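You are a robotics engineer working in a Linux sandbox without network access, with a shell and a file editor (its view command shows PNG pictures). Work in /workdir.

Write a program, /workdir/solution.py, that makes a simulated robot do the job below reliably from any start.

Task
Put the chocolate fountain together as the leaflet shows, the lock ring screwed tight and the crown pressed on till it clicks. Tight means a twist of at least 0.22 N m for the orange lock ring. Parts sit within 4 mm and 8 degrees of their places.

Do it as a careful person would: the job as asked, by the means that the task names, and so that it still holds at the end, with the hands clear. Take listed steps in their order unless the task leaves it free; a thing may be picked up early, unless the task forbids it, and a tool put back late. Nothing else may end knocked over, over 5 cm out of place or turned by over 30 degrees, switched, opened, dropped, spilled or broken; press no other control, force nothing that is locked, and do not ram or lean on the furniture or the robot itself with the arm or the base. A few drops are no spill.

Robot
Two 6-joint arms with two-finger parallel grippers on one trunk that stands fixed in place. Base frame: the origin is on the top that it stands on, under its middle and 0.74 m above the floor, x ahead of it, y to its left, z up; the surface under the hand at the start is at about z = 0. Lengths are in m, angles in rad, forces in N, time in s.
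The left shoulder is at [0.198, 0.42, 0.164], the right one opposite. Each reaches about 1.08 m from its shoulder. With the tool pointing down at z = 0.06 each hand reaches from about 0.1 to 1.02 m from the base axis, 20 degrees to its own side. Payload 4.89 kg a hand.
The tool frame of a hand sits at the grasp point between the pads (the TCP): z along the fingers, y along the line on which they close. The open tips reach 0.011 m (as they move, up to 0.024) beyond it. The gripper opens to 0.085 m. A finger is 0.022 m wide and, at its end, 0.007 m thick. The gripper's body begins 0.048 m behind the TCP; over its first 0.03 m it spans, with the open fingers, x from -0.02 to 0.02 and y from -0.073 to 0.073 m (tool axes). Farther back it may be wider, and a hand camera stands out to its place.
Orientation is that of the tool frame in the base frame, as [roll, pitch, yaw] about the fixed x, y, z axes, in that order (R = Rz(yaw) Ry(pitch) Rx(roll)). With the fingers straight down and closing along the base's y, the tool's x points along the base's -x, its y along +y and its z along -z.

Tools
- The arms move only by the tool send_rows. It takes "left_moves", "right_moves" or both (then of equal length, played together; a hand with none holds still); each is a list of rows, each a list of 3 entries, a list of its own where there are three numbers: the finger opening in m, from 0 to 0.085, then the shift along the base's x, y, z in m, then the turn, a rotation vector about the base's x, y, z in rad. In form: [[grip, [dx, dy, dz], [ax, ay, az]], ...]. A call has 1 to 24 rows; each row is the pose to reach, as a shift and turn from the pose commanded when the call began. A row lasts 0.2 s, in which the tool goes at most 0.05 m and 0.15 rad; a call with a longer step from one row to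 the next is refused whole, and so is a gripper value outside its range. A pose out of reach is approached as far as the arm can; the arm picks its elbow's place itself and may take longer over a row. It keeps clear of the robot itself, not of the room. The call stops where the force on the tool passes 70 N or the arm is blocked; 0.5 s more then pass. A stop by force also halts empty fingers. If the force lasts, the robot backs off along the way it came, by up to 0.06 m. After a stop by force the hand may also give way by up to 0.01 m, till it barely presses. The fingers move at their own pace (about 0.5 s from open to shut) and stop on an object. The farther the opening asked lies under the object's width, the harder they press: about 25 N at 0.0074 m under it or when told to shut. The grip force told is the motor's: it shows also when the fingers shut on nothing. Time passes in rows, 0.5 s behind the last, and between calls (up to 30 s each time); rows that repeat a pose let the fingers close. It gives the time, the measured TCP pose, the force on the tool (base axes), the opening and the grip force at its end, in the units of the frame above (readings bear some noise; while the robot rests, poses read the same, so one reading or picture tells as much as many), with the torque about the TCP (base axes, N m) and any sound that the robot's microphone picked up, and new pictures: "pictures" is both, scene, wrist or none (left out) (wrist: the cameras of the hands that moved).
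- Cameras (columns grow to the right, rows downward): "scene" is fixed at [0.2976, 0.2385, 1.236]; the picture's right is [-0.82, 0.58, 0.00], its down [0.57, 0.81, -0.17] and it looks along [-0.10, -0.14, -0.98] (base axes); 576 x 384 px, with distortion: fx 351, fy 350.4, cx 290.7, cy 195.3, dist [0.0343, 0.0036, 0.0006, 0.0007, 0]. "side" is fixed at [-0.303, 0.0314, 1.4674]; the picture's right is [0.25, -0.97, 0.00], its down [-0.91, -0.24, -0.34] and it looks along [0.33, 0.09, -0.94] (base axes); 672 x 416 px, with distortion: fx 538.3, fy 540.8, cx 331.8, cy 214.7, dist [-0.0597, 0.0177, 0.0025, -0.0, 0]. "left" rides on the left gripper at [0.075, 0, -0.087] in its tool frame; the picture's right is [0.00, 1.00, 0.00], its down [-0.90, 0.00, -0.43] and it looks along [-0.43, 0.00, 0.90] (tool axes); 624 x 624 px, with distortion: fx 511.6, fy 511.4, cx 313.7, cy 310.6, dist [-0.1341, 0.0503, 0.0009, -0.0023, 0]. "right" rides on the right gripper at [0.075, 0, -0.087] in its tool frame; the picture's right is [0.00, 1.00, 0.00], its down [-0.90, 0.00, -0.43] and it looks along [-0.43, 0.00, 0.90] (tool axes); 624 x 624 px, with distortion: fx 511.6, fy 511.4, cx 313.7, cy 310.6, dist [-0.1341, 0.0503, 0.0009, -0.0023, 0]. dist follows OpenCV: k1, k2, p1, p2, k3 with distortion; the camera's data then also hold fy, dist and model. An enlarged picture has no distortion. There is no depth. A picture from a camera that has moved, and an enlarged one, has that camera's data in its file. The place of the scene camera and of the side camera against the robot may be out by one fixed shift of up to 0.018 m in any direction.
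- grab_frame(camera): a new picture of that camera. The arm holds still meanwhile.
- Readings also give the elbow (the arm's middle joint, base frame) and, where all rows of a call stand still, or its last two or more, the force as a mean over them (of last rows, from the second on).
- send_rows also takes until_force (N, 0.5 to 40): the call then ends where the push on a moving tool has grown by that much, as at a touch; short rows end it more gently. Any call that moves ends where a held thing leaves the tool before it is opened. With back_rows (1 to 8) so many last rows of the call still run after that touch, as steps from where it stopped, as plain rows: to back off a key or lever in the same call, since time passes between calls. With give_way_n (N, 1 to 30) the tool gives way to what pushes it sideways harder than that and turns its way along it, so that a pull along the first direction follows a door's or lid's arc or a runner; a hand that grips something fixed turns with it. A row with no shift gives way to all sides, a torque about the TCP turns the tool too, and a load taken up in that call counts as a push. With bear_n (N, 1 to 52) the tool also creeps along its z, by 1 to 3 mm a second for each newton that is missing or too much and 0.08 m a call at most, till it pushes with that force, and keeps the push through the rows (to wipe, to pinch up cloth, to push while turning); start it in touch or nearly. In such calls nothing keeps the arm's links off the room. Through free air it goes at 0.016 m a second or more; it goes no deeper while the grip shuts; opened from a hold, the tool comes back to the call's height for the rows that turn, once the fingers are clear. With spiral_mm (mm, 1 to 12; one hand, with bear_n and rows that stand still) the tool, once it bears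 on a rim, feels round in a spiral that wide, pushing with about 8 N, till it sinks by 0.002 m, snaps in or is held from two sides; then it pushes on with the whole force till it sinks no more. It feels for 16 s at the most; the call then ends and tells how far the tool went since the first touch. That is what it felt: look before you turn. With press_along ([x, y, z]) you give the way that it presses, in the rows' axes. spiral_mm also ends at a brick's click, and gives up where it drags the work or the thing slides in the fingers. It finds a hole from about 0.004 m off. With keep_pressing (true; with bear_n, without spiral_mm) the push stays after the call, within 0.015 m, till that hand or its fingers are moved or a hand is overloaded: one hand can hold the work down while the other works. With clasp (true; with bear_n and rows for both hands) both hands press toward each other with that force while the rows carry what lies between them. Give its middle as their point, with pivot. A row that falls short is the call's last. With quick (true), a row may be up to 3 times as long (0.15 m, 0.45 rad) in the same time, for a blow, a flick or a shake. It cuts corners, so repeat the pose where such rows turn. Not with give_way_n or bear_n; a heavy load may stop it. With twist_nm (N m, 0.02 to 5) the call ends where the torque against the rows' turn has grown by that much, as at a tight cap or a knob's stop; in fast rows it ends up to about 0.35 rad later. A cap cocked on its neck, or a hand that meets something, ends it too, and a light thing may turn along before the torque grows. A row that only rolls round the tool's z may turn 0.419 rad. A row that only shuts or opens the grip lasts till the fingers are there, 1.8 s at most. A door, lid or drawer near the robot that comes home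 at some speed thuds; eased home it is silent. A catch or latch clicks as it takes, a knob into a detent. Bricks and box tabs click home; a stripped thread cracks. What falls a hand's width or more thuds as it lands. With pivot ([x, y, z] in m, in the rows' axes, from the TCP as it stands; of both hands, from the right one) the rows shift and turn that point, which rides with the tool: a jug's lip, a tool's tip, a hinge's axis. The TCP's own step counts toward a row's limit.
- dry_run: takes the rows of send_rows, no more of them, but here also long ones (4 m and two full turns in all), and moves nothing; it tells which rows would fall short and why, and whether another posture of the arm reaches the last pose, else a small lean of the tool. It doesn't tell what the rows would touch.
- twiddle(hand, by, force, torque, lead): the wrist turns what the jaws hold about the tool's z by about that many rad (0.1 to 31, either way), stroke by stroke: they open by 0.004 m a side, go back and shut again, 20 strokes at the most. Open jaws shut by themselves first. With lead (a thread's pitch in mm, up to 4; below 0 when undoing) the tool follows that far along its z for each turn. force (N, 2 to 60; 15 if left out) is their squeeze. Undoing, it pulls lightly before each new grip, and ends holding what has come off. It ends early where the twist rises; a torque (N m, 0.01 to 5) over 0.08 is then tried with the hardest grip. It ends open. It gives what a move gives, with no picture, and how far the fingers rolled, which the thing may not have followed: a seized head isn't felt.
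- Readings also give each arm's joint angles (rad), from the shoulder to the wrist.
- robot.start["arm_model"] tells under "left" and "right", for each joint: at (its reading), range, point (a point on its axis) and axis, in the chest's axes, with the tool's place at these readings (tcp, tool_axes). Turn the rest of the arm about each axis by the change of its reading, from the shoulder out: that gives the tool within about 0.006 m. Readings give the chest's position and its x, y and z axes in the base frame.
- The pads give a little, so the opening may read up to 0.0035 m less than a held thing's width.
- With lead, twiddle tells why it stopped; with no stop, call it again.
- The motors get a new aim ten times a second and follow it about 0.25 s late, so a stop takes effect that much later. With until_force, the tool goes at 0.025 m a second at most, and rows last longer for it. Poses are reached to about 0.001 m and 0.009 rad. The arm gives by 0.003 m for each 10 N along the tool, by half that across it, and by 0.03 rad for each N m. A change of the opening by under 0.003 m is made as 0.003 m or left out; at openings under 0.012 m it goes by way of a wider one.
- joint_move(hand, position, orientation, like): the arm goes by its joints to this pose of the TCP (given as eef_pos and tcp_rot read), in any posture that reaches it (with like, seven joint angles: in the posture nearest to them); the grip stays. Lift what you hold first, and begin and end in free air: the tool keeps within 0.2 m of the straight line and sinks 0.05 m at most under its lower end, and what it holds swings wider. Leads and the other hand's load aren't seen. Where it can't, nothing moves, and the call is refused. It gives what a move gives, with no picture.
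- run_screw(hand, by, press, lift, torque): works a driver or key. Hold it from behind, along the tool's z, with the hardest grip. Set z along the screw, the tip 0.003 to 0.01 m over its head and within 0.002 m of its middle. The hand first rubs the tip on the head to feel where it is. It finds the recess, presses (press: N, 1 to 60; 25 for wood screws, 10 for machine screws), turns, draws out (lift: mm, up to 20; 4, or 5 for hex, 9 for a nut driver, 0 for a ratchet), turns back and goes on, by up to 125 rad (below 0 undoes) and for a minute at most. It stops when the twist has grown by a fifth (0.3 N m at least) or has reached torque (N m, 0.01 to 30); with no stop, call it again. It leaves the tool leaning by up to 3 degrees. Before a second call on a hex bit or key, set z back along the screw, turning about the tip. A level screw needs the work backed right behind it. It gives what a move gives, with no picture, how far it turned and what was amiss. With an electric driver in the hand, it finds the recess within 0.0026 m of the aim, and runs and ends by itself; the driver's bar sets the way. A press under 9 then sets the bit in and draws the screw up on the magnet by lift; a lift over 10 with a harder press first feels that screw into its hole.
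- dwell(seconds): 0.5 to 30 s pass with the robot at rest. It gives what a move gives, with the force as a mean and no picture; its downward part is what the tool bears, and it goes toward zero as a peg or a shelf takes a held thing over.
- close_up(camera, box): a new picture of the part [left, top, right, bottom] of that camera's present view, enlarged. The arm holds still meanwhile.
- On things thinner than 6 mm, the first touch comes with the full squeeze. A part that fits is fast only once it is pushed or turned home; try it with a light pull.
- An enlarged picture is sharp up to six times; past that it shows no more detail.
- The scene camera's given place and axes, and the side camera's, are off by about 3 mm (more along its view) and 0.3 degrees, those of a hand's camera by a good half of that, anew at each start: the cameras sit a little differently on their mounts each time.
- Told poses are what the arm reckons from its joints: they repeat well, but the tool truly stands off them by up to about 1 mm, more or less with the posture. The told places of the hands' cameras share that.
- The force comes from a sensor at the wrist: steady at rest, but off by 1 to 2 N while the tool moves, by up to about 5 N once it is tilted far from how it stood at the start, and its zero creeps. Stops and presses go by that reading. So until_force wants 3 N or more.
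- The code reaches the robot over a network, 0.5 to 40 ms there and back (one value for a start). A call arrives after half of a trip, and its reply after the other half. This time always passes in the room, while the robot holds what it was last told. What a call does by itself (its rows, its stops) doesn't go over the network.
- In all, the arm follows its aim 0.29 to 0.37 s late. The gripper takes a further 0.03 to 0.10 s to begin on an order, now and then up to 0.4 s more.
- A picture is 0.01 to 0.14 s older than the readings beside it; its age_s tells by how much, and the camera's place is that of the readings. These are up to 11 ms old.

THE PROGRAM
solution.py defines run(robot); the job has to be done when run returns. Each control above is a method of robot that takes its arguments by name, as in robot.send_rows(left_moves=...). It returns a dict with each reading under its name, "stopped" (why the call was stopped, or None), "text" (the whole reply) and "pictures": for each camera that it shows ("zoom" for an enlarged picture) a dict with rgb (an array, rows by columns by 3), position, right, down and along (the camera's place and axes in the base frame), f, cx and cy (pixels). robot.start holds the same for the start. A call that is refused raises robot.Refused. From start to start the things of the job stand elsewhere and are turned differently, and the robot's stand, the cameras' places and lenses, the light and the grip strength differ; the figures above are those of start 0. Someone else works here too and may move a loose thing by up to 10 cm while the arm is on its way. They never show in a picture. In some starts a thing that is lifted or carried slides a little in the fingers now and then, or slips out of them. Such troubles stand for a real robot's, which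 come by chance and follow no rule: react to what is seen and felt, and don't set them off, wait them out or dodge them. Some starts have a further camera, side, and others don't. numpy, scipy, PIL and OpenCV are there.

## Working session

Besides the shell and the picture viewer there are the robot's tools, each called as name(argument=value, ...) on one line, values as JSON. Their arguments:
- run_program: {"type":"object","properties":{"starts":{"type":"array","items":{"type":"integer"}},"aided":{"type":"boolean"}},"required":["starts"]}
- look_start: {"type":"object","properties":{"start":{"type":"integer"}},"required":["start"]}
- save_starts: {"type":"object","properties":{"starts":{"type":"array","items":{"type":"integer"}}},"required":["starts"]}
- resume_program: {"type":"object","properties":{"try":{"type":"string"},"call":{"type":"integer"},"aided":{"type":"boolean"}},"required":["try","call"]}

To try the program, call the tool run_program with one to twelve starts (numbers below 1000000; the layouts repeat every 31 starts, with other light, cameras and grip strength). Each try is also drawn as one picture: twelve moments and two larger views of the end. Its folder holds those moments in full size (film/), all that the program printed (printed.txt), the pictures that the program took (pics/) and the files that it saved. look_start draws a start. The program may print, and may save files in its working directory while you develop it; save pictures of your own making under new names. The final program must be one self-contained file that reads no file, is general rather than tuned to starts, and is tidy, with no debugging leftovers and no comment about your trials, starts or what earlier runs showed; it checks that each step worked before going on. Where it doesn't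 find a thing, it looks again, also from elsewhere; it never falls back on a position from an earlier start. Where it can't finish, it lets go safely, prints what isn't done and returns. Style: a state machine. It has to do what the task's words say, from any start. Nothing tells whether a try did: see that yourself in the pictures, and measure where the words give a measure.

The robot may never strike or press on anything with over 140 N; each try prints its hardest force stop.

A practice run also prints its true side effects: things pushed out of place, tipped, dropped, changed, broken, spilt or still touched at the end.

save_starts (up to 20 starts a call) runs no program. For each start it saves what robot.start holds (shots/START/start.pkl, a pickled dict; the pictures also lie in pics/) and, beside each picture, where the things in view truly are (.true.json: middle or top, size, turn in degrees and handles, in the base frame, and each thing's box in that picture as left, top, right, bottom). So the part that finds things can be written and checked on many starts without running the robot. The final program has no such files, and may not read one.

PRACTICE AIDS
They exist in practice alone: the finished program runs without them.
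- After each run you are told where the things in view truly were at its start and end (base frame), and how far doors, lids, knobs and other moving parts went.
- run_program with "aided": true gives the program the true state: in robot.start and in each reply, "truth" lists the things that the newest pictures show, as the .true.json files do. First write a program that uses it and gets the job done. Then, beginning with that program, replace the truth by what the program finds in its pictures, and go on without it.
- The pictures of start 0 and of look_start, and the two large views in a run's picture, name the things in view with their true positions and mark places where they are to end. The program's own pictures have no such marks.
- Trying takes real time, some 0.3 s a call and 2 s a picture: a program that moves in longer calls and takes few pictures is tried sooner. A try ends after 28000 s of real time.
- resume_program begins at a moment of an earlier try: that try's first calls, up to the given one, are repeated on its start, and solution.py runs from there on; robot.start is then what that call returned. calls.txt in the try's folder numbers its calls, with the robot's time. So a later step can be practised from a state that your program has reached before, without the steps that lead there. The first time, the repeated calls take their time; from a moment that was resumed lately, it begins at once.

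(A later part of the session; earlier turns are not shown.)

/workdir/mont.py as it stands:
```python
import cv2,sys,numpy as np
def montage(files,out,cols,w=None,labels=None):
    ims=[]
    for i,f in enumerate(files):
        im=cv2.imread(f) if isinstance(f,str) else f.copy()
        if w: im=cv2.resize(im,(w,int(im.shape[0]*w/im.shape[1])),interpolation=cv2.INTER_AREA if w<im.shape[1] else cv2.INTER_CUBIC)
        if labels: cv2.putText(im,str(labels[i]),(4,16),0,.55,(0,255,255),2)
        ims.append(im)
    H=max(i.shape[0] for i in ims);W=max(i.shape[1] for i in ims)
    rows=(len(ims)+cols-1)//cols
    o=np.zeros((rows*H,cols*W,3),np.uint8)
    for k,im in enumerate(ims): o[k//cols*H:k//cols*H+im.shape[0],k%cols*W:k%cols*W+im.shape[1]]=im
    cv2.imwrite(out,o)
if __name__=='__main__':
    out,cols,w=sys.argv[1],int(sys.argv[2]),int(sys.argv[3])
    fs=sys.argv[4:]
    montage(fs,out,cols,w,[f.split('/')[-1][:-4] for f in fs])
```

View /workdir/m.png

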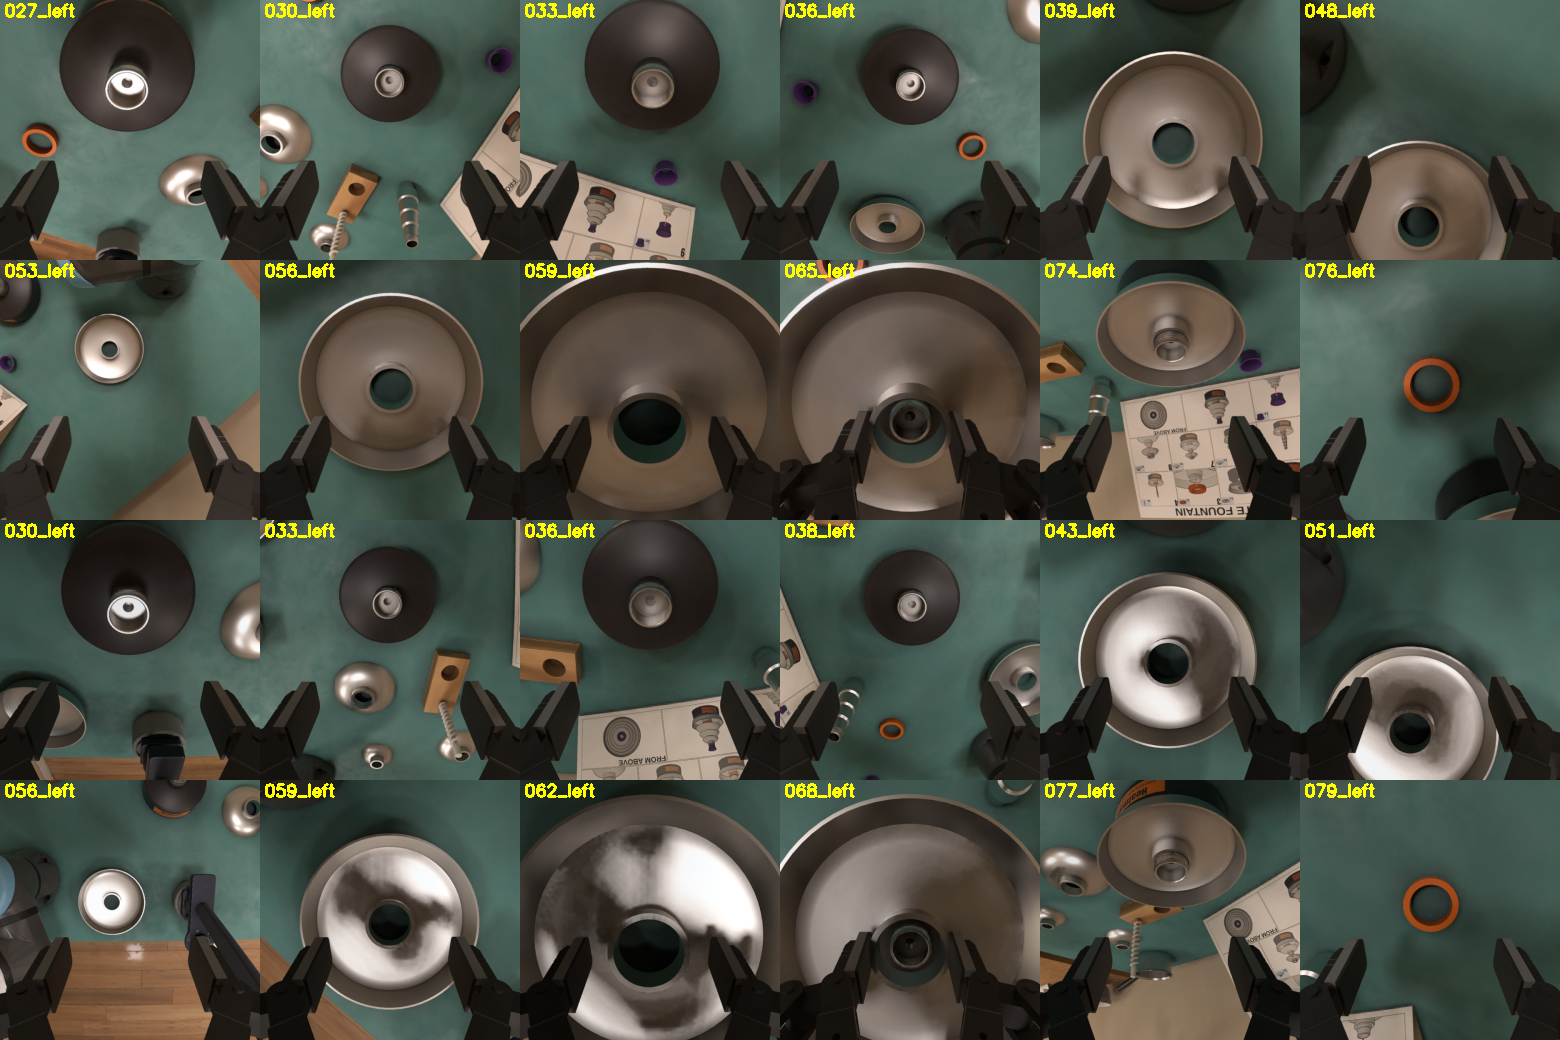

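run_program(starts=[3109,3110,3111,3112,3113,3114,3115,48271,271828,314159,777001,999983], aided=false)

```text
start 3109: the program ran to its end; ended at 563 s after 201 calls; force stops 0; side effects: none; picture: runs/057_start3109/film.png
truly, at the start (base frame, m): fountain base middle [0.326, 0.129, 0.046], turned 153.0 degrees; fountain basin middle [0.266, 0.401, 0.016], turned -147.0 degrees; white auger middle [0.472, -0.126, 0.082], turned -107.0 degrees; fountain column middle [0.483, 0.281, 0.071], turned 44.0 degrees; large tier middle [0.331, -0.075, 0.018], turned -114.0 degrees; medium tier middle [0.43, -0.283, 0.017], turned 124.0 degrees; small tier middle [0.151, -0.191, 0.015], turned 63.0 degrees; orange lock ring middle [0.516, 0.447, 0.007], turned -50.0 degrees; purple crown middle [0.498, 0.081, 0.012], turned 60.0 degrees; leaflet middle [0.676, 0.239, 0.133], turned -88.0 degrees; drying block middle [0.483, -0.092, 0.015], turned -107.0 degrees; milk pan middle [0.68, -0.41, 0.049], turned -90.0 degrees
truly, at the end (base frame, m): fountain base middle [0.326, 0.129, 0.046], turned 152.0 degrees; fountain basin middle [0.326, 0.129, 0.071], turned 153.0 degrees; white auger middle [0.326, 0.129, 0.134], turned -93.0 degrees; fountain column middle [0.326, 0.13, 0.143], turned 14.0 degrees; large tier middle [0.326, 0.13, 0.121], turned -99.0 degrees; medium tier middle [0.326, 0.13, 0.154], turned 154.0 degrees; small tier middle [0.326, 0.13, 0.184], turned 78.0 degrees; orange lock ring middle [0.326, 0.129, 0.084], turned -102.0 degrees; purple crown middle [0.326, 0.13, 0.216], turned 75.0 degrees
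basin: fitted, +1.0 mm from its seat, leaning by 0.1 degrees
lock ring: screwed tight with 0.37 N m, +0.2 mm from its seat, leaning by 0.6 degrees
auger: fitted, -0.7 mm from its seat, leaning by 0.3 degrees
column: fitted, +0.5 mm from its seat, leaning by 0.1 degrees
large tier: fitted, +1.1 mm from its seat, leaning by 0.2 degrees
medium tier: fitted, +0.9 mm from its seat, leaning by 0.6 degrees
small tier: fitted, +0.8 mm from its seat, leaning by 0.5 degrees
crown: clicked home, +0.9 mm from its seat, leaning by 0.3 degrees
The fountain is put together.

start 3110: the program ran to its end; ended at 661 s after 254 calls; force stops 0; side effects: none; picture: runs/057_start3110/film.png
truly, at the start (base frame, m): fountain base middle [0.234, 0.23, 0.046], turned 83.0 degrees; fountain basin middle [0.403, 0.582, 0.016], turned -167.0 degrees; white auger middle [0.413, -0.029, 0.082], turned -114.0 degrees; fountain column middle [0.307, 0.387, 0.071], turned -100.0 degrees; large tier middle [0.282, 0.02, 0.018], turned 3.0 degrees; medium tier middle [0.411, -0.186, 0.017], turned -129.0 degrees; small tier middle [0.22, -0.211, 0.015], turned -159.0 degrees; orange lock ring middle [0.231, 0.608, 0.007], turned 116.0 degrees; purple crown middle [0.426, 0.266, 0.012], turned -32.0 degrees; leaflet middle [0.629, 0.126, 0.133], turned -87.0 degrees; drying block middle [0.427, 0.004, 0.015], turned -114.0 degrees; milk pan middle [0.68, -0.31, 0.049], turned -90.0 degrees
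truly, at the end (base frame, m): fountain base middle [0.233, 0.23, 0.046], turned 83.0 degrees; fountain basin middle [0.233, 0.23, 0.071], turned 133.0 degrees; white auger middle [0.233, 0.23, 0.134], turned -85.0 degrees; fountain column middle [0.233, 0.23, 0.143], turned -145.0 degrees; large tier middle [0.233, 0.23, 0.121], turned 18.0 degrees; medium tier middle [0.233, 0.229, 0.154], turned -99.0 degrees; small tier middle [0.233, 0.23, 0.184], turned -114.0 degrees; orange lock ring middle [0.233, 0.23, 0.084], turned 4.0 degrees; purple crown middle [0.233, 0.23, 0.216], turned -17.0 degrees
basin: fitted, +0.0 mm from its seat, leaning by 0.2 degrees
lock ring: it holds a twist of only -0.09 N m
lock ring: screwed tight with 0.37 N m, -0.5 mm from its seat, leaning by 0.1 degrees
auger: fitted, -0.0 mm from its seat, leaning by 4.8 degrees
column: fitted, +0.1 mm from its seat, leaning by 0.1 degrees
large tier: fitted, +0.3 mm from its seat, leaning by 0.5 degrees
medium tier: fitted, +0.8 mm from its seat, leaning by 0.2 degrees
small tier: fitted, +0.4 mm from its seat, leaning by 0.2 degrees
crown: clicked home, +0.2 mm from its seat, leaning by 0.1 degrees
The fountain is put together.

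start 3111: the program ran to its end; ended at 614 s after 220 calls; force stops 0; side effects: none; picture: runs/057_start3111/film.png
truly, at the start (base frame, m): fountain base middle [0.351, -0.013, 0.046], turned -87.0 degrees; fountain basin middle [0.341, 0.212, 0.016], turned -107.0 degrees; white auger middle [0.375, -0.249, 0.082], turned -102.0 degrees; fountain column middle [0.502, -0.241, 0.071], turned -59.0 degrees; large tier middle [0.162, -0.179, 0.018], turned -111.0 degrees; medium tier middle [0.433, -0.414, 0.017], turned -145.0 degrees; small tier middle [0.236, -0.352, 0.015], turned -89.0 degrees; orange lock ring middle [0.006, 0.283, 0.007], turned 79.0 degrees; purple crown middle [0.121, 0.159, 0.012], turned 27.0 degrees; leaflet middle [0.614, 0.095, 0.133], turned -98.0 degrees; milk pan middle [0.63, -0.56, 0.049], turned -90.0 degrees
truly, at the end (base frame, m): fountain base middle [0.35, -0.012, 0.046], turned -87.0 degrees; fountain basin middle [0.35, -0.011, 0.071], turned -122.0 degrees; white auger middle [0.35, -0.012, 0.134], turned -72.0 degrees; fountain column middle [0.35, -0.011, 0.143], turned -29.0 degrees; large tier middle [0.35, -0.011, 0.121], turned -111.0 degrees; medium tier middle [0.35, -0.011, 0.155], turned -86.0 degrees; small tier middle [0.35, -0.011, 0.184], turned -43.0 degrees; orange lock ring middle [0.35, -0.012, 0.084], turned 101.0 degrees; purple crown middle [0.35, -0.011, 0.216], turned 27.0 degrees; milk pan middle [0.63, -0.56, 0.049], turned -90.0 degrees
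basin: fitted, +0.0 mm from its seat, leaning by 0.1 degrees
lock ring: screwed tight with 0.38 N m, +0.4 mm from its seat, leaning by 0.5 degrees
auger: fitted, +2.2 mm from its seat, leaning by 3.8 degrees
column: fitted, +0.3 mm from its seat, leaning by 0.2 degrees
large tier: fitted, +0.7 mm from its seat, leaning by 0.1 degrees
medium tier: fitted, +0.4 mm from its seat, leaning by 0.7 degrees
small tier: fitted, +1.1 mm from its seat, leaning by 0.7 degrees
crown: clicked home, +0.3 mm from its seat, leaning by 0.2 degrees
The fountain is put together.

start 3112: the program ran to its end; ended at 632 s after 222 calls; force stops 0; side effects: none; picture: runs/057_start3112/film.png
truly, at the start (base frame, m): fountain base middle [0.301, 0.043, 0.046], turned 102.0 degrees; fountain basin middle [0.414, 0.374, 0.016], turned -11.0 degrees; white auger middle [0.526, -0.106, 0.082], turned -67.0 degrees; fountain column middle [0.42, 0.209, 0.071], turned -150.0 degrees; large tier middle [0.312, -0.179, 0.018], turned -81.0 degrees; medium tier middle [0.514, -0.304, 0.017], turned -132.0 degrees; small tier middle [0.265, -0.327, 0.015], turned -122.0 degrees; orange lock ring middle [0.202, 0.504, 0.007], turned 111.0 degrees; purple crown middle [0.23, 0.327, 0.012], turned -168.0 degrees; leaflet middle [0.681, 0.094, 0.133], turned -91.0 degrees; milk pan middle [0.68, -0.51, 0.049], turned -90.0 degrees; drying block middle [0.512, -0.073, 0.015], turned -67.0 degrees
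truly, at the end (base frame, m): fountain base middle [0.301, 0.044, 0.046], turned 97.0 degrees; fountain basin middle [0.301, 0.044, 0.071], turned -76.0 degrees; white auger middle [0.301, 0.044, 0.134], turned -67.0 degrees; fountain column middle [0.301, 0.045, 0.143], turned -180.0 degrees; large tier middle [0.301, 0.045, 0.121], turned -66.0 degrees; medium tier middle [0.301, 0.045, 0.154], turned -117.0 degrees; small tier middle [0.301, 0.045, 0.184], turned -62.0 degrees; orange lock ring middle [0.301, 0.044, 0.084], turned 6.0 degrees; purple crown middle [0.301, 0.045, 0.216], turned 146.0 degrees
basin: fitted, +0.3 mm from its seat, leaning by 0.0 degrees
lock ring: screwed tight with 0.42 N m, -0.3 mm from its seat, leaning by 0.6 degrees
auger: fitted, +1.4 mm from its seat, leaning by 0.9 degrees
column: fitted, +0.0 mm from its seat, leaning by 0.0 degrees
large tier: fitted, +0.5 mm from its seat, leaning by 0.9 degrees
medium tier: fitted, +0.6 mm from its seat, leaning by 0.4 degrees
small tier: fitted, +0.6 mm from its seat, leaning by 0.2 degrees
crown: it is not where it was
crown: clicked home, +0.0 mm from its seat, leaning by 0.2 degrees
The fountain is put together.

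start 3113: the program ran to its end; ended at 432 s after 100 calls; force stops 0; side effects: none; picture: runs/057_start3113/film.png
truly, at the start (base frame, m): fountain base middle [0.3, 0.128, 0.046], turned 105.0 degrees; fountain basin middle [0.264, 0.531, 0.016], turned -9.0 degrees; white auger middle [0.54, 0.023, 0.082], turned -53.0 degrees; fountain column middle [0.279, 0.306, 0.071], turned -85.0 degrees; large tier middle [0.229, -0.103, 0.018], turned 96.0 degrees; medium tier middle [0.494, -0.271, 0.017], turned -127.0 degrees; small tier middle [0.144, -0.264, 0.015], turned 99.0 degrees; orange lock ring middle [0.122, 0.259, 0.007], turned 116.0 degrees; purple crown middle [0.474, 0.203, 0.012], turned 154.0 degrees; milk pan middle [0.68, -0.41, 0.049], turned -90.0 degrees; leaflet middle [0.698, 0.025, 0.133], turned -90.0 degrees
truly, at the end (base frame, m): fountain base middle [0.3, 0.128, 0.046], turned 105.0 degrees; fountain basin middle [0.264, 0.531, 0.016], turned -9.0 degrees; white auger middle [0.54, 0.023, 0.082], turned -53.0 degrees; fountain column middle [0.279, 0.306, 0.071], turned -85.0 degrees; large tier middle [0.229, -0.103, 0.018], turned 96.0 degrees; medium tier middle [0.494, -0.271, 0.017], turned -127.0 degrees; small tier middle [0.144, -0.264, 0.015], turned 99.0 degrees; orange lock ring middle [0.122, 0.259, 0.007], turned 116.0 degrees; purple crown middle [0.474, 0.203, 0.012], turned 154.0 degrees
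basin: it is not where it was
basin: it is not where it was
basin: it is not where it was
basin: it is not where it was
basin: it is not where it was
basin: it is not where it was
basin: it is not where it was
basin: it is not where it was
basin: it is not where it was
basin: it is not where it was
basin: it is not where it was
basin: it is not where it was
basin: it is not where it was
Not done: basin, lock ring, auger, column, large tier, medium tier, small tier, crown

start 3114: the program ran to its end; ended at 597 s after 200 calls; force stops 0; side effects: none; picture: runs/057_start3114/film.png
truly, at the start (base frame, m): fountain base middle [0.435, 0.201, 0.046], turned -170.0 degrees; fountain basin middle [0.197, 0.206, 0.016], turned -81.0 degrees; white auger middle [0.457, -0.132, 0.082], turned -109.0 degrees; fountain column middle [0.178, 0.065, 0.071], turned 103.0 degrees; large tier middle [0.295, -0.021, 0.018], turned -90.0 degrees; medium tier middle [0.403, -0.27, 0.017], turned -17.0 degrees; small tier middle [0.158, -0.21, 0.015], turned 12.0 degrees; orange lock ring middle [0.317, 0.432, 0.007], turned 21.0 degrees; purple crown middle [0.442, 0.398, 0.012], turned 39.0 degrees; leaflet middle [0.679, 0.031, 0.133], turned -96.0 degrees; drying block middle [0.468, -0.098, 0.015], turned -109.0 degrees; milk pan middle [0.68, -0.41, 0.049], turned -90.0 degrees
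truly, at the end (base frame, m): fountain base middle [0.434, 0.201, 0.046], turned -170.0 degrees; fountain basin middle [0.434, 0.201, 0.071], turned -65.0 degrees; white auger middle [0.434, 0.201, 0.134], turned -79.0 degrees; fountain column middle [0.434, 0.201, 0.143], turned 148.0 degrees; large tier middle [0.434, 0.201, 0.121], turned -61.0 degrees; medium tier middle [0.434, 0.201, 0.155], turned 28.0 degrees; small tier middle [0.434, 0.201, 0.184], turned 28.0 degrees; orange lock ring middle [0.434, 0.201, 0.084], turned -30.0 degrees; purple crown middle [0.434, 0.201, 0.216], turned 9.0 degrees
basin: fitted, +0.2 mm from its seat, leaning by 0.0 degrees
lock ring: screwed tight with 0.37 N m, -0.5 mm from its seat, leaning by 0.8 degrees
auger: fitted, -0.6 mm from its seat, leaning by 0.1 degrees
column: fitted, +0.2 mm from its seat, leaning by 0.2 degrees
large tier: fitted, +0.6 mm from its seat, leaning by 0.3 degrees
medium tier: fitted, +0.3 mm from its seat, leaning by 0.7 degrees
small tier: fitted, +0.2 mm from its seat, leaning by 0.2 degrees
crown: clicked home, +0.5 mm from its seat, leaning by 0.4 degrees
The fountain is put together.

start 3115: the program ran to its end; ended at 579 s after 198 calls; force stops 0; side effects: none; picture: runs/057_start3115/film.png
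truly, at the start (base frame, m): fountain base middle [0.258, 0.04, 0.046], turned 124.0 degrees; fountain basin middle [0.422, 0.388, 0.016], turned -176.0 degrees; white auger middle [0.5, -0.186, 0.082], turned -90.0 degrees; fountain column middle [0.405, -0.022, 0.071], turned 75.0 degrees; large tier middle [0.328, -0.185, 0.018], turned -95.0 degrees; medium tier middle [0.339, -0.382, 0.017], turned 161.0 degrees; small tier middle [0.113, -0.173, 0.015], turned -52.0 degrees; orange lock ring middle [0.414, 0.104, 0.007], turned 0.0 degrees; purple crown middle [0.408, 0.199, 0.012], turned -143.0 degrees; milk pan middle [0.68, -0.51, 0.049], turned -90.0 degrees; leaflet middle [0.691, -0.064, 0.133], turned -84.0 degrees; drying block middle [0.5, -0.15, 0.015], turned -90.0 degrees
truly, at the end (base frame, m): fountain base middle [0.258, 0.041, 0.046], turned 124.0 degrees; fountain basin middle [0.258, 0.041, 0.071], turned 124.0 degrees; white auger middle [0.258, 0.041, 0.134], turned -89.0 degrees; fountain column middle [0.258, 0.041, 0.143], turned 76.0 degrees; large tier middle [0.258, 0.041, 0.121], turned -111.0 degrees; medium tier middle [0.258, 0.041, 0.154], turned -124.0 degrees; small tier middle [0.258, 0.041, 0.184], turned -52.0 degrees; orange lock ring middle [0.258, 0.041, 0.084], turned -22.0 degrees; purple crown middle [0.258, 0.041, 0.216], turned -143.0 degrees
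basin: fitted, +0.0 mm from its seat, leaning by 0.2 degrees
lock ring: screwed tight with 0.38 N m, -0.3 mm from its seat, leaning by 0.8 degrees
auger: fitted, -0.0 mm from its seat, leaning by 5.8 degrees
column: fitted, +0.2 mm from its seat, leaning by 0.3 degrees
large tier: fitted, +0.3 mm from its seat, leaning by 0.6 degrees
medium tier: fitted, +0.6 mm from its seat, leaning by 0.4 degrees
small tier: fitted, +1.2 mm from its seat, leaning by 0.3 degrees
crown: clicked home, +0.9 mm from its seat, leaning by 0.2 degrees
The fountain is put together.

start 48271: the program ran to its end; ended at 608 s after 216 calls; force stops 0; side effects: none; picture: runs/057_start48271/film.png
truly, at the start (base frame, m): fountain base middle [0.284, 0.05, 0.046], turned -56.0 degrees; fountain basin middle [0.288, 0.27, 0.016], turned -174.0 degrees; white auger middle [0.414, -0.245, 0.082], turned -83.0 degrees; fountain column middle [0.463, -0.337, 0.071], turned 141.0 degrees; large tier middle [0.273, -0.225, 0.018], turned 101.0 degrees; medium tier middle [0.362, -0.46, 0.017], turned 128.0 degrees; small tier middle [0.06, -0.205, 0.015], turned 125.0 degrees; orange lock ring middle [0.074, 0.2, 0.007], turned 36.0 degrees; purple crown middle [0.489, 0.231, 0.012], turned 29.0 degrees; leaflet middle [0.587, -0.066, 0.133], turned -83.0 degrees; milk pan middle [0.63, -0.56, 0.049], turned -90.0 degrees; drying block middle [0.41, -0.209, 0.015], turned -83.0 degrees
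truly, at the end (base frame, m): fountain base middle [0.284, 0.05, 0.046], turned -56.0 degrees; fountain basin middle [0.283, 0.05, 0.071], turned 143.0 degrees; white auger middle [0.284, 0.05, 0.134], turned -60.0 degrees; fountain column middle [0.283, 0.05, 0.143], turned 147.0 degrees; large tier middle [0.283, 0.05, 0.121], turned 125.0 degrees; medium tier middle [0.283, 0.05, 0.155], turned -154.0 degrees; small tier middle [0.283, 0.05, 0.184], turned 124.0 degrees; orange lock ring middle [0.284, 0.05, 0.084], turned 28.0 degrees; purple crown middle [0.283, 0.05, 0.216], turned -153.0 degrees; milk pan middle [0.63, -0.56, 0.049], turned -90.0 degrees
basin: fitted, -0.2 mm from its seat, leaning by 0.3 degrees
lock ring: screwed tight with 0.39 N m, -0.6 mm from its seat, leaning by 0.8 degrees
auger: fitted, -0.0 mm from its seat, leaning by 0.0 degrees
column: fitted, -0.2 mm from its seat, leaning by 0.2 degrees
large tier: fitted, -0.2 mm from its seat, leaning by 0.5 degrees
medium tier: fitted, +0.8 mm from its seat, leaning by 0.0 degrees
small tier: fitted, +0.3 mm from its seat, leaning by 0.1 degrees
crown: the right arm was stopped: stopped in row 8 (right hand): the held thing left the tool; the commanded pose is now the measured one
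crown: clicked home, +0.9 mm from its seat, leaning by 0.3 degrees
The fountain is put together.

start 271828: the program ran to its end; ended at 600 s after 216 calls; force stops 0; side effects: none; picture: runs/057_start271828/film.png
truly, at the start (base frame, m): fountain base middle [0.298, 0.054, 0.046], turned -37.0 degrees; fountain basin middle [0.276, 0.299, 0.016], turned 164.0 degrees; white auger middle [0.491, -0.076, 0.082], turned -85.0 degrees; fountain column middle [0.427, -0.191, 0.071], turned -57.0 degrees; large tier middle [0.276, -0.148, 0.018], turned -77.0 degrees; medium tier middle [0.399, -0.348, 0.017], turned 10.0 degrees; small tier middle [0.197, -0.291, 0.015], turned -85.0 degrees; orange lock ring middle [0.382, 0.502, 0.007], turned -43.0 degrees; purple crown middle [0.519, 0.205, 0.012], turned -148.0 degrees; milk pan middle [0.68, -0.51, 0.049], turned -90.0 degrees; leaflet middle [0.671, -0.078, 0.133], turned -96.0 degrees; drying block middle [0.487, -0.04, 0.015], turned -85.0 degrees
truly, at the end (base frame, m): fountain base middle [0.297, 0.054, 0.046], turned -37.0 degrees; fountain basin middle [0.297, 0.054, 0.071], turned 119.0 degrees; white auger middle [0.297, 0.054, 0.134], turned -85.0 degrees; fountain column middle [0.298, 0.054, 0.143], turned -42.0 degrees; large tier middle [0.298, 0.054, 0.121], turned -62.0 degrees; medium tier middle [0.298, 0.054, 0.154], turned 26.0 degrees; small tier middle [0.298, 0.054, 0.184], turned -40.0 degrees; orange lock ring middle [0.297, 0.054, 0.084], turned -144.0 degrees; purple crown middle [0.298, 0.054, 0.216], turned -178.0 degrees
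basin: fitted, +0.1 mm from its seat, leaning by 0.1 degrees
lock ring: it is not where it was
lock ring: screwed tight with 0.35 N m, -0.2 mm from its seat, leaning by 0.6 degrees
auger: fitted, -0.0 mm from its seat, leaning by 5.5 degrees
column: fitted, +0.5 mm from its seat, leaning by 0.1 degrees
large tier: fitted, +0.7 mm from its seat, leaning by 0.4 degrees
medium tier: fitted, +0.0 mm from its seat, leaning by 0.2 degrees
small tier: fitted, +0.2 mm from its seat, leaning by 0.3 degrees
crown: clicked home, +0.4 mm from its seat, leaning by 0.1 degrees
The fountain is put together.

start 314159: the program ran to its end; ended at 596 s after 212 calls; force stops 0; side effects: none; picture: runs/057_start314159/film.png
truly, at the start (base frame, m): fountain base middle [0.203, -0.004, 0.046], turned -69.0 degrees; fountain basin middle [0.125, 0.221, 0.016], turned -20.0 degrees; white auger middle [0.448, -0.246, 0.082], turned -98.0 degrees; fountain column middle [0.435, -0.005, 0.071], turned 178.0 degrees; large tier middle [0.28, -0.188, 0.018], turned 1.0 degrees; medium tier middle [0.41, -0.369, 0.017], turned 136.0 degrees; small tier middle [0.228, -0.404, 0.015], turned -175.0 degrees; orange lock ring middle [0.446, 0.278, 0.007], turned -11.0 degrees; purple crown middle [0.438, 0.074, 0.012], turned 86.0 degrees; leaflet middle [0.638, -0.086, 0.133], turned -88.0 degrees; milk pan middle [0.63, -0.56, 0.049], turned -90.0 degrees; drying block middle [0.453, -0.21, 0.015], turned -98.0 degrees
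truly, at the end (base frame, m): fountain base middle [0.203, -0.004, 0.046], turned -69.0 degrees; fountain basin middle [0.202, -0.004, 0.071], turned -36.0 degrees; white auger middle [0.202, -0.004, 0.134], turned -98.0 degrees; fountain column middle [0.202, -0.004, 0.143], turned 163.0 degrees; large tier middle [0.202, -0.004, 0.121], turned -13.0 degrees; medium tier middle [0.202, -0.004, 0.154], turned 137.0 degrees; small tier middle [0.202, -0.004, 0.184], turned -85.0 degrees; orange lock ring middle [0.203, -0.004, 0.084], turned -63.0 degrees; purple crown middle [0.202, -0.004, 0.216], turned 102.0 degrees; milk pan middle [0.63, -0.56, 0.049], turned -90.0 degrees
basin: fitted, +0.5 mm from its seat, leaning by 0.2 degrees
lock ring: screwed tight with 0.40 N m, +0.0 mm from its seat, leaning by 0.6 degrees
auger: fitted, -0.3 mm from its seat, leaning by 0.0 degrees
column: fitted, +0.5 mm from its seat, leaning by 0.2 degrees
large tier: the fingers met something on their way down
large tier: it is not where it was
large tier: fitted, +0.9 mm from its seat, leaning by 0.2 degrees
medium tier: fitted, +1.0 mm from its seat, leaning by 0.6 degrees
small tier: fitted, +0.6 mm from its seat, leaning by 0.1 degrees
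crown: clicked home, +0.8 mm from its seat, leaning by 0.4 degrees
The fountain is put together.

start 777001: the program ran to its end; ended at 602 s after 213 calls; force stops 0; side effects: none; picture: runs/057_start777001/film.png
truly, at the start (base frame, m): fountain base middle [0.378, 0.142, 0.046], turned 104.0 degrees; fountain basin middle [0.294, 0.385, 0.016], turned -13.0 degrees; white auger middle [0.442, -0.09, 0.082], turned -80.0 degrees; fountain column middle [0.514, -0.251, 0.071], turned -89.0 degrees; large tier middle [0.301, -0.072, 0.018], turned -89.0 degrees; medium tier middle [0.385, -0.278, 0.017], turned 6.0 degrees; small tier middle [0.164, -0.127, 0.015], turned -9.0 degrees; orange lock ring middle [0.129, 0.564, 0.007], turned 40.0 degrees; purple crown middle [0.357, 0.548, 0.012], turned 144.0 degrees; leaflet middle [0.66, 0.183, 0.133], turned -75.0 degrees; drying block middle [0.436, -0.055, 0.015], turned -80.0 degrees
truly, at the end (base frame, m): fountain base middle [0.378, 0.143, 0.046], turned 103.0 degrees; fountain basin middle [0.378, 0.143, 0.071], turned -60.0 degrees; white auger middle [0.377, 0.143, 0.134], turned -64.0 degrees; fountain column middle [0.378, 0.144, 0.143], turned -59.0 degrees; large tier middle [0.378, 0.144, 0.121], turned -74.0 degrees; medium tier middle [0.378, 0.144, 0.154], turned 35.0 degrees; small tier middle [0.378, 0.144, 0.184], turned -9.0 degrees; orange lock ring middle [0.378, 0.143, 0.084], turned -90.0 degrees; purple crown middle [0.378, 0.144, 0.216], turned 70.0 degrees
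basin: fitted, +0.5 mm from its seat, leaning by 0.1 degrees
lock ring: screwed tight with 0.43 N m, -0.3 mm from its seat, leaning by 0.7 degrees
auger: fitted, +0.1 mm from its seat, leaning by 0.1 degrees
column: fitted, +1.2 mm from its seat, leaning by 0.5 degrees
large tier: fitted, +1.2 mm from its seat, leaning by 0.8 degrees
medium tier: fitted, +0.8 mm from its seat, leaning by 0.5 degrees
small tier: fitted, +1.2 mm from its seat, leaning by 0.3 degrees
crown: clicked home, +0.6 mm from its seat, leaning by 0.3 degrees
The fountain is put together.

start 999983: the program ran to its end; ended at 672 s after 242 calls; force stops 0; side effects: none; picture: runs/057_start999983/film.png
truly, at the start (base frame, m): fountain base middle [0.438, 0.066, 0.046], turned 142.0 degrees; fountain basin middle [0.162, 0.116, 0.016], turned 101.0 degrees; white auger middle [0.458, -0.203, 0.082], turned -99.0 degrees; fountain column middle [0.234, -0.091, 0.071], turned -170.0 degrees; large tier middle [0.196, -0.255, 0.018], turned -99.0 degrees; medium tier middle [0.228, -0.501, 0.017], turned -79.0 degrees; small tier middle [0.598, -0.359, 0.015], turned 9.0 degrees; orange lock ring middle [0.291, 0.272, 0.007], turned -46.0 degrees; purple crown middle [0.389, 0.256, 0.012], turned -173.0 degrees; drying block middle [0.464, -0.168, 0.015], turned -99.0 degrees; leaflet middle [0.691, -0.047, 0.133], turned -97.0 degrees; milk pan middle [0.68, -0.61, 0.049], turned -90.0 degrees
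truly, at the end (base frame, m): fountain base middle [0.437, 0.066, 0.046], turned 142.0 degrees; fountain basin middle [0.437, 0.066, 0.071], turned 116.0 degrees; white auger middle [0.437, 0.066, 0.134], turned -85.0 degrees; fountain column middle [0.437, 0.066, 0.143], turned -132.0 degrees; large tier middle [0.437, 0.066, 0.121], turned -129.0 degrees; medium tier middle [0.437, 0.066, 0.154], turned 26.0 degrees; small tier middle [0.437, 0.066, 0.184], turned 54.0 degrees; orange lock ring middle [0.437, 0.066, 0.084], turned -86.0 degrees; purple crown middle [0.437, 0.066, 0.216], turned 173.0 degrees
basin: fitted, +0.3 mm from its seat, leaning by 0.1 degrees
lock ring: screwed tight with 0.35 N m, -0.0 mm from its seat, leaning by 0.4 degrees
auger: fitted, -0.4 mm from its seat, leaning by 0.1 degrees
column: the left arm was stopped: stopped in row 3 (left hand): the held thing left the tool; the commanded pose is now the measured one
column: the left arm was stopped: stopped in row 7 (left hand): the held thing left the tool; the commanded pose is now the measured one
column: fitted, +0.7 mm from its seat, leaning by 0.2 degrees
large tier: fitted, +1.0 mm from its seat, leaning by 0.4 degrees
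medium tier: fitted, +1.0 mm from its seat, leaning by 1.5 degrees
small tier: fitted, +0.8 mm from its seat, leaning by 0.3 degrees
crown: clicked home, +0.5 mm from its seat, leaning by 0.1 degrees
The fountain is put together.
```

```bash
cd /workdir; ls runs/057_start3113 runs/057_start3113/pics | head -80; cat runs/057_start3113/printed.txt | head -40; cmp solution.py snap/cand_055.py; wc -l src/*.py
```

```text
runs/057_start3113:
calls.txt
film
film.png
pics
printed.txt
solution.py

runs/057_start3113/pics:
000_left.json
000_left.png
000_right.json
000_right.png
000_scene.json
000_scene.png
000_side.json
000_side.png
005_right.json
005_right.png
009_left.json
009_left.png
012_right.json
012_right.png
015_right.json
015_right.png
018_right.json
018_right.png
020_right.json
020_right.png
024_left.json
024_left.png
030_left.json
030_left.png
033_left.json
033_left.png
038_left.json
038_left.png
041_left.json
041_left.png
047_left.json
047_left.png
051_left.json
051_left.png
056_left.json
056_left.png
059_left.json
059_left.png
063_left.json
063_left.png
066_left.json
066_left.png
072_left.json
072_left.png
076_left.json
076_left.png
080_left.json
080_left.png
083_left.json
083_left.png
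087_left.json
087_left.png
090_left.json
090_left.png
095_left.json
095_left.png
099_left.json
099_left.png
103_left.json
103_left.png
106_left.json
106_left.png
110_left.json
110_left.png
113_left.json
113_left.png
118_left.json
118_left.png
122_left.json
122_left.png
basin: it is not where it was
basin: it is not where it was
basin: it is not where it was
basin: it is not where it was
basin: it is not where it was
basin: it is not where it was
basin: it is not where it was
basin: it is not where it was
basin: it is not where it was
basin: it is not where it was
basin: it is not where it was
basin: it is not where it was
basin: it is not where it was
Not done: basin, lock ring, auger, column, large tier, medium tier, small tier, crown
   131 src/00_head.py
   210 src/10_parts.py
   291 src/15_vision.py
   140 src/20_robot_model.py
   154 src/30_room.py
   220 src/40_arm.py
   245 src/50_table.py
   118 src/55_search.py
   323 src/60_grips.py
   124 src/70_measure.py
   429 src/80_assembly.py
  2385 total
```

```bash
cd /workdir; cat src/55_search.py
```

```text
# ------------------------------------------------------------------------------------------- finding the parts

@dataclass(eq=False)
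class Offer:
    """A place where a part seems to be."""
    part: Part
    pose: Pose
    promise: float
    sure: bool


class Search:
    """Looks over the table with both hands' cameras for the parts whose places are not known."""

    LIKELY, SURE = 0.7, 1.12
    VIEWS = 10

    def __init__(self, shop):
        self.shop = shop
        self.offers = []
        self.checked = []       # (part, place) for what has been looked at from close by

    @property
    def missing(self):
        shop = self.shop
        return [part for part in LEAFLET_ORDER if part not in shop.places and part not in shop.fitted[1:]]

    def run(self, interest, least):
        """Take at least so many views of the interesting cells, and go on till nothing is missing."""
        shop, table = self.shop, self.shop.table
        table.searched[:] = False
        views = []
        while len(views) < self.VIEWS:
            views.append(shop.overlook(interest * np.where(table.searched, 0.02, 1.0), views))
            shop.update_bounds()
            self.collect(views[-1])
            if len(views) >= least:
                shop.leaflet = shop.leaflet or table.find_leaflet(views)
                if shop.leaflet or len(views) >= 2 * least:
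                    self.settle()
                    if not self.missing:
                        return
        shop.fallen.update(self.missing)
        raise Setback("can't find the " + ", ".join(part.name for part in self.missing))

    def collect(self, view):
        """A match promises less if it was half out of view, or if the part is not expected to lie."""
        table = self.shop.table
        cells = table.points[(length(table.points - view.camera.p) < SIGHT) & (table.work_area > 0)]
        for part in self.missing:
            fallen = part in self.shop.fallen
            matches = [match for floor in part.floors for match in view.scan(part, Pose(floor * UP), cells)[:3]]
            if part.solid.slender:
                matches += view.scan_lying(part, cells)[:2]
            if fallen:
                tumbled = [match for rest in part.tumbles for match in view.scan(part, rest, cells)]
                matches += sorted(tumbled, key=merit_of, reverse=True)[:4]
            for rough in matches:
                match = view.locate_resting(part, rough.pose)
                promise = match.merit - 0.5 * max(0.8 - match.shown, 0) - 0.25 * (match.pose.lies and not fallen)
                sure = promise > self.SURE and not (fallen or part.solid.slender)
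                if promise > self.LIKELY:
                    self.offers.append(Offer(part, match.pose, promise, sure))

    def has_room(self, part, middle):
        """Can the part be there? The leaflet shows pictures of the parts, and another part may have the place."""
        shop = self.shop
        if shop.leaflet is not None:
            x, y, _ = shop.leaflet.inward(middle)
            if x > -0.015 and abs(y) < LEAFLET_WIDTH / 2 + 0.015:
                return False
        apart = 0.0 if part in shop.fallen else 0.5 * part.solid.radius     # a fallen one may lean on another
        return all(length(flat(middle - other.solid.middle(pose))) > other.solid.radius + apart
                   for other, pose in shop.places.items())

    def settle(self):
        """Take the best offers first. One that is not sure is checked from close by, and then competes anew."""
        places = self.shop.places
        while self.offers:
            offer = max(self.offers, key=lambda offer: offer.promise)
            self.offers.remove(offer)
            part, middle = offer.part, offer.part.solid.middle(offer.pose)
            if part in places or not self.has_room(part, middle):
                continue
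            if offer.sure:
                places[part] = offer.pose
            elif all(length(middle - spot) > 0.01 for other, spot in self.checked if other is part):
                self.checked.append((part, middle))
                match = self.check(part, offer.pose)
                mirrors_table = part is COLUMN and match.pose.stands      # then only its edges tell
                if match.confirms if mirrors_table else match.merit > FOUND:
                    self.offers.append(Offer(part, match.pose, match.merit, sure=True))

    def check(self, part, pose):
        """Match a part anew in a slanting view from close by."""
        middle = part.solid.middle(pose)
        points = middle + (part.solid.radius + 0.01) * circle(8)
        offers = []
        for arm in self.shop.arms:
            poses = [arm.gazing(middle, distance, yaw, slant) for yaw in np.arange(12) * np.pi / 6
                     for distance, slant in ((0.33, 0.45), (0.36, 0.25), (0.44, 0.4))]
            poses = [tool for tool in poses if tool.p[2] > CLUTTER_HEIGHT + 0.04]
            shares = self.shop.visible_shares(arm, poses, points, np.ones(len(points)))
            offers += [(share - length(tool.p - middle) - 0.05 * arm.way_to(tool), arm, tool)
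                       for share, tool in zip(shares, poses) if share > 0.5]
        view = self.shop.look_from_best(offers)
        if view is None:
            return Match(pose)
        guesses = []
        if part.solid.slender and pose.lies:
            guesses = [pose.carry(part.solid.upside_down)]
        elif part in self.shop.fallen and not part.solid.slender:
            guesses = [rest.shifted(flat(middle)) for rest in [ORIGIN] + part.tumbles]
        matches = [view.locate_resting(part, guess) for guess in [pose] + guesses]
        matches += [view.locate_askew(part, guess, spread=0.9) for guess in guesses if part in DISHES]
        return max(matches, key=merit_of)
```

```bash
cd /workdir; P=runs/057_start3113/pics; python3 mont.py m.png 3 520 $P/000_scene.png $P/009_left.png $P/024_left.png $P/030_left.png $P/033_left.png $P/038_left.png; head -45 runs/057_start3113/calls.txt | cut -c1-150
```

```text
1 3.4 s send_rows
2 6.3 s send_rows
3 10.6 s send_rows
4 11.4 s send_rows
5 23.0 s send_rows
6 23.9 s send_rows
7 34.8 s send_rows
8 35.6 s send_rows
9 49.2 s send_rows
10 50.0 s send_rows
11 60.9 s send_rows
12 61.7 s send_rows
13 64.8 s send_rows
14 65.7 s send_rows
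15 100.1 s send_rows
16 104.3 s send_rows
17 105.1 s send_rows
18 106.5 s send_rows
19 108.5 s send_rows
20 112.1 s send_rows
21 113.0 s send_rows
22 127.3 s send_rows
23 128.1 s send_rows
24 129.4 s send_rows
25 131.5 s send_rows
26 135.4 s send_rows
27 136.3 s send_rows
28 150.2 s send_rows
29 151.1 s send_rows
30 152.4 s send_rows
31 154.4 s send_rows
32 158.7 s send_rows
33 162.2 s send_rows
34 163.1 s send_rows
35 177.4 s send_rows
36 181.0 s send_rows
37 181.8 s send_rows
38 183.2 s send_rows
39 185.3 s send_rows
40 189.2 s send_rows
41 190.0 s send_rows
42 203.9 s send_rows
43 204.7 s send_rows
44 206.1 s send_rows
45 208.2 s send_rows
```

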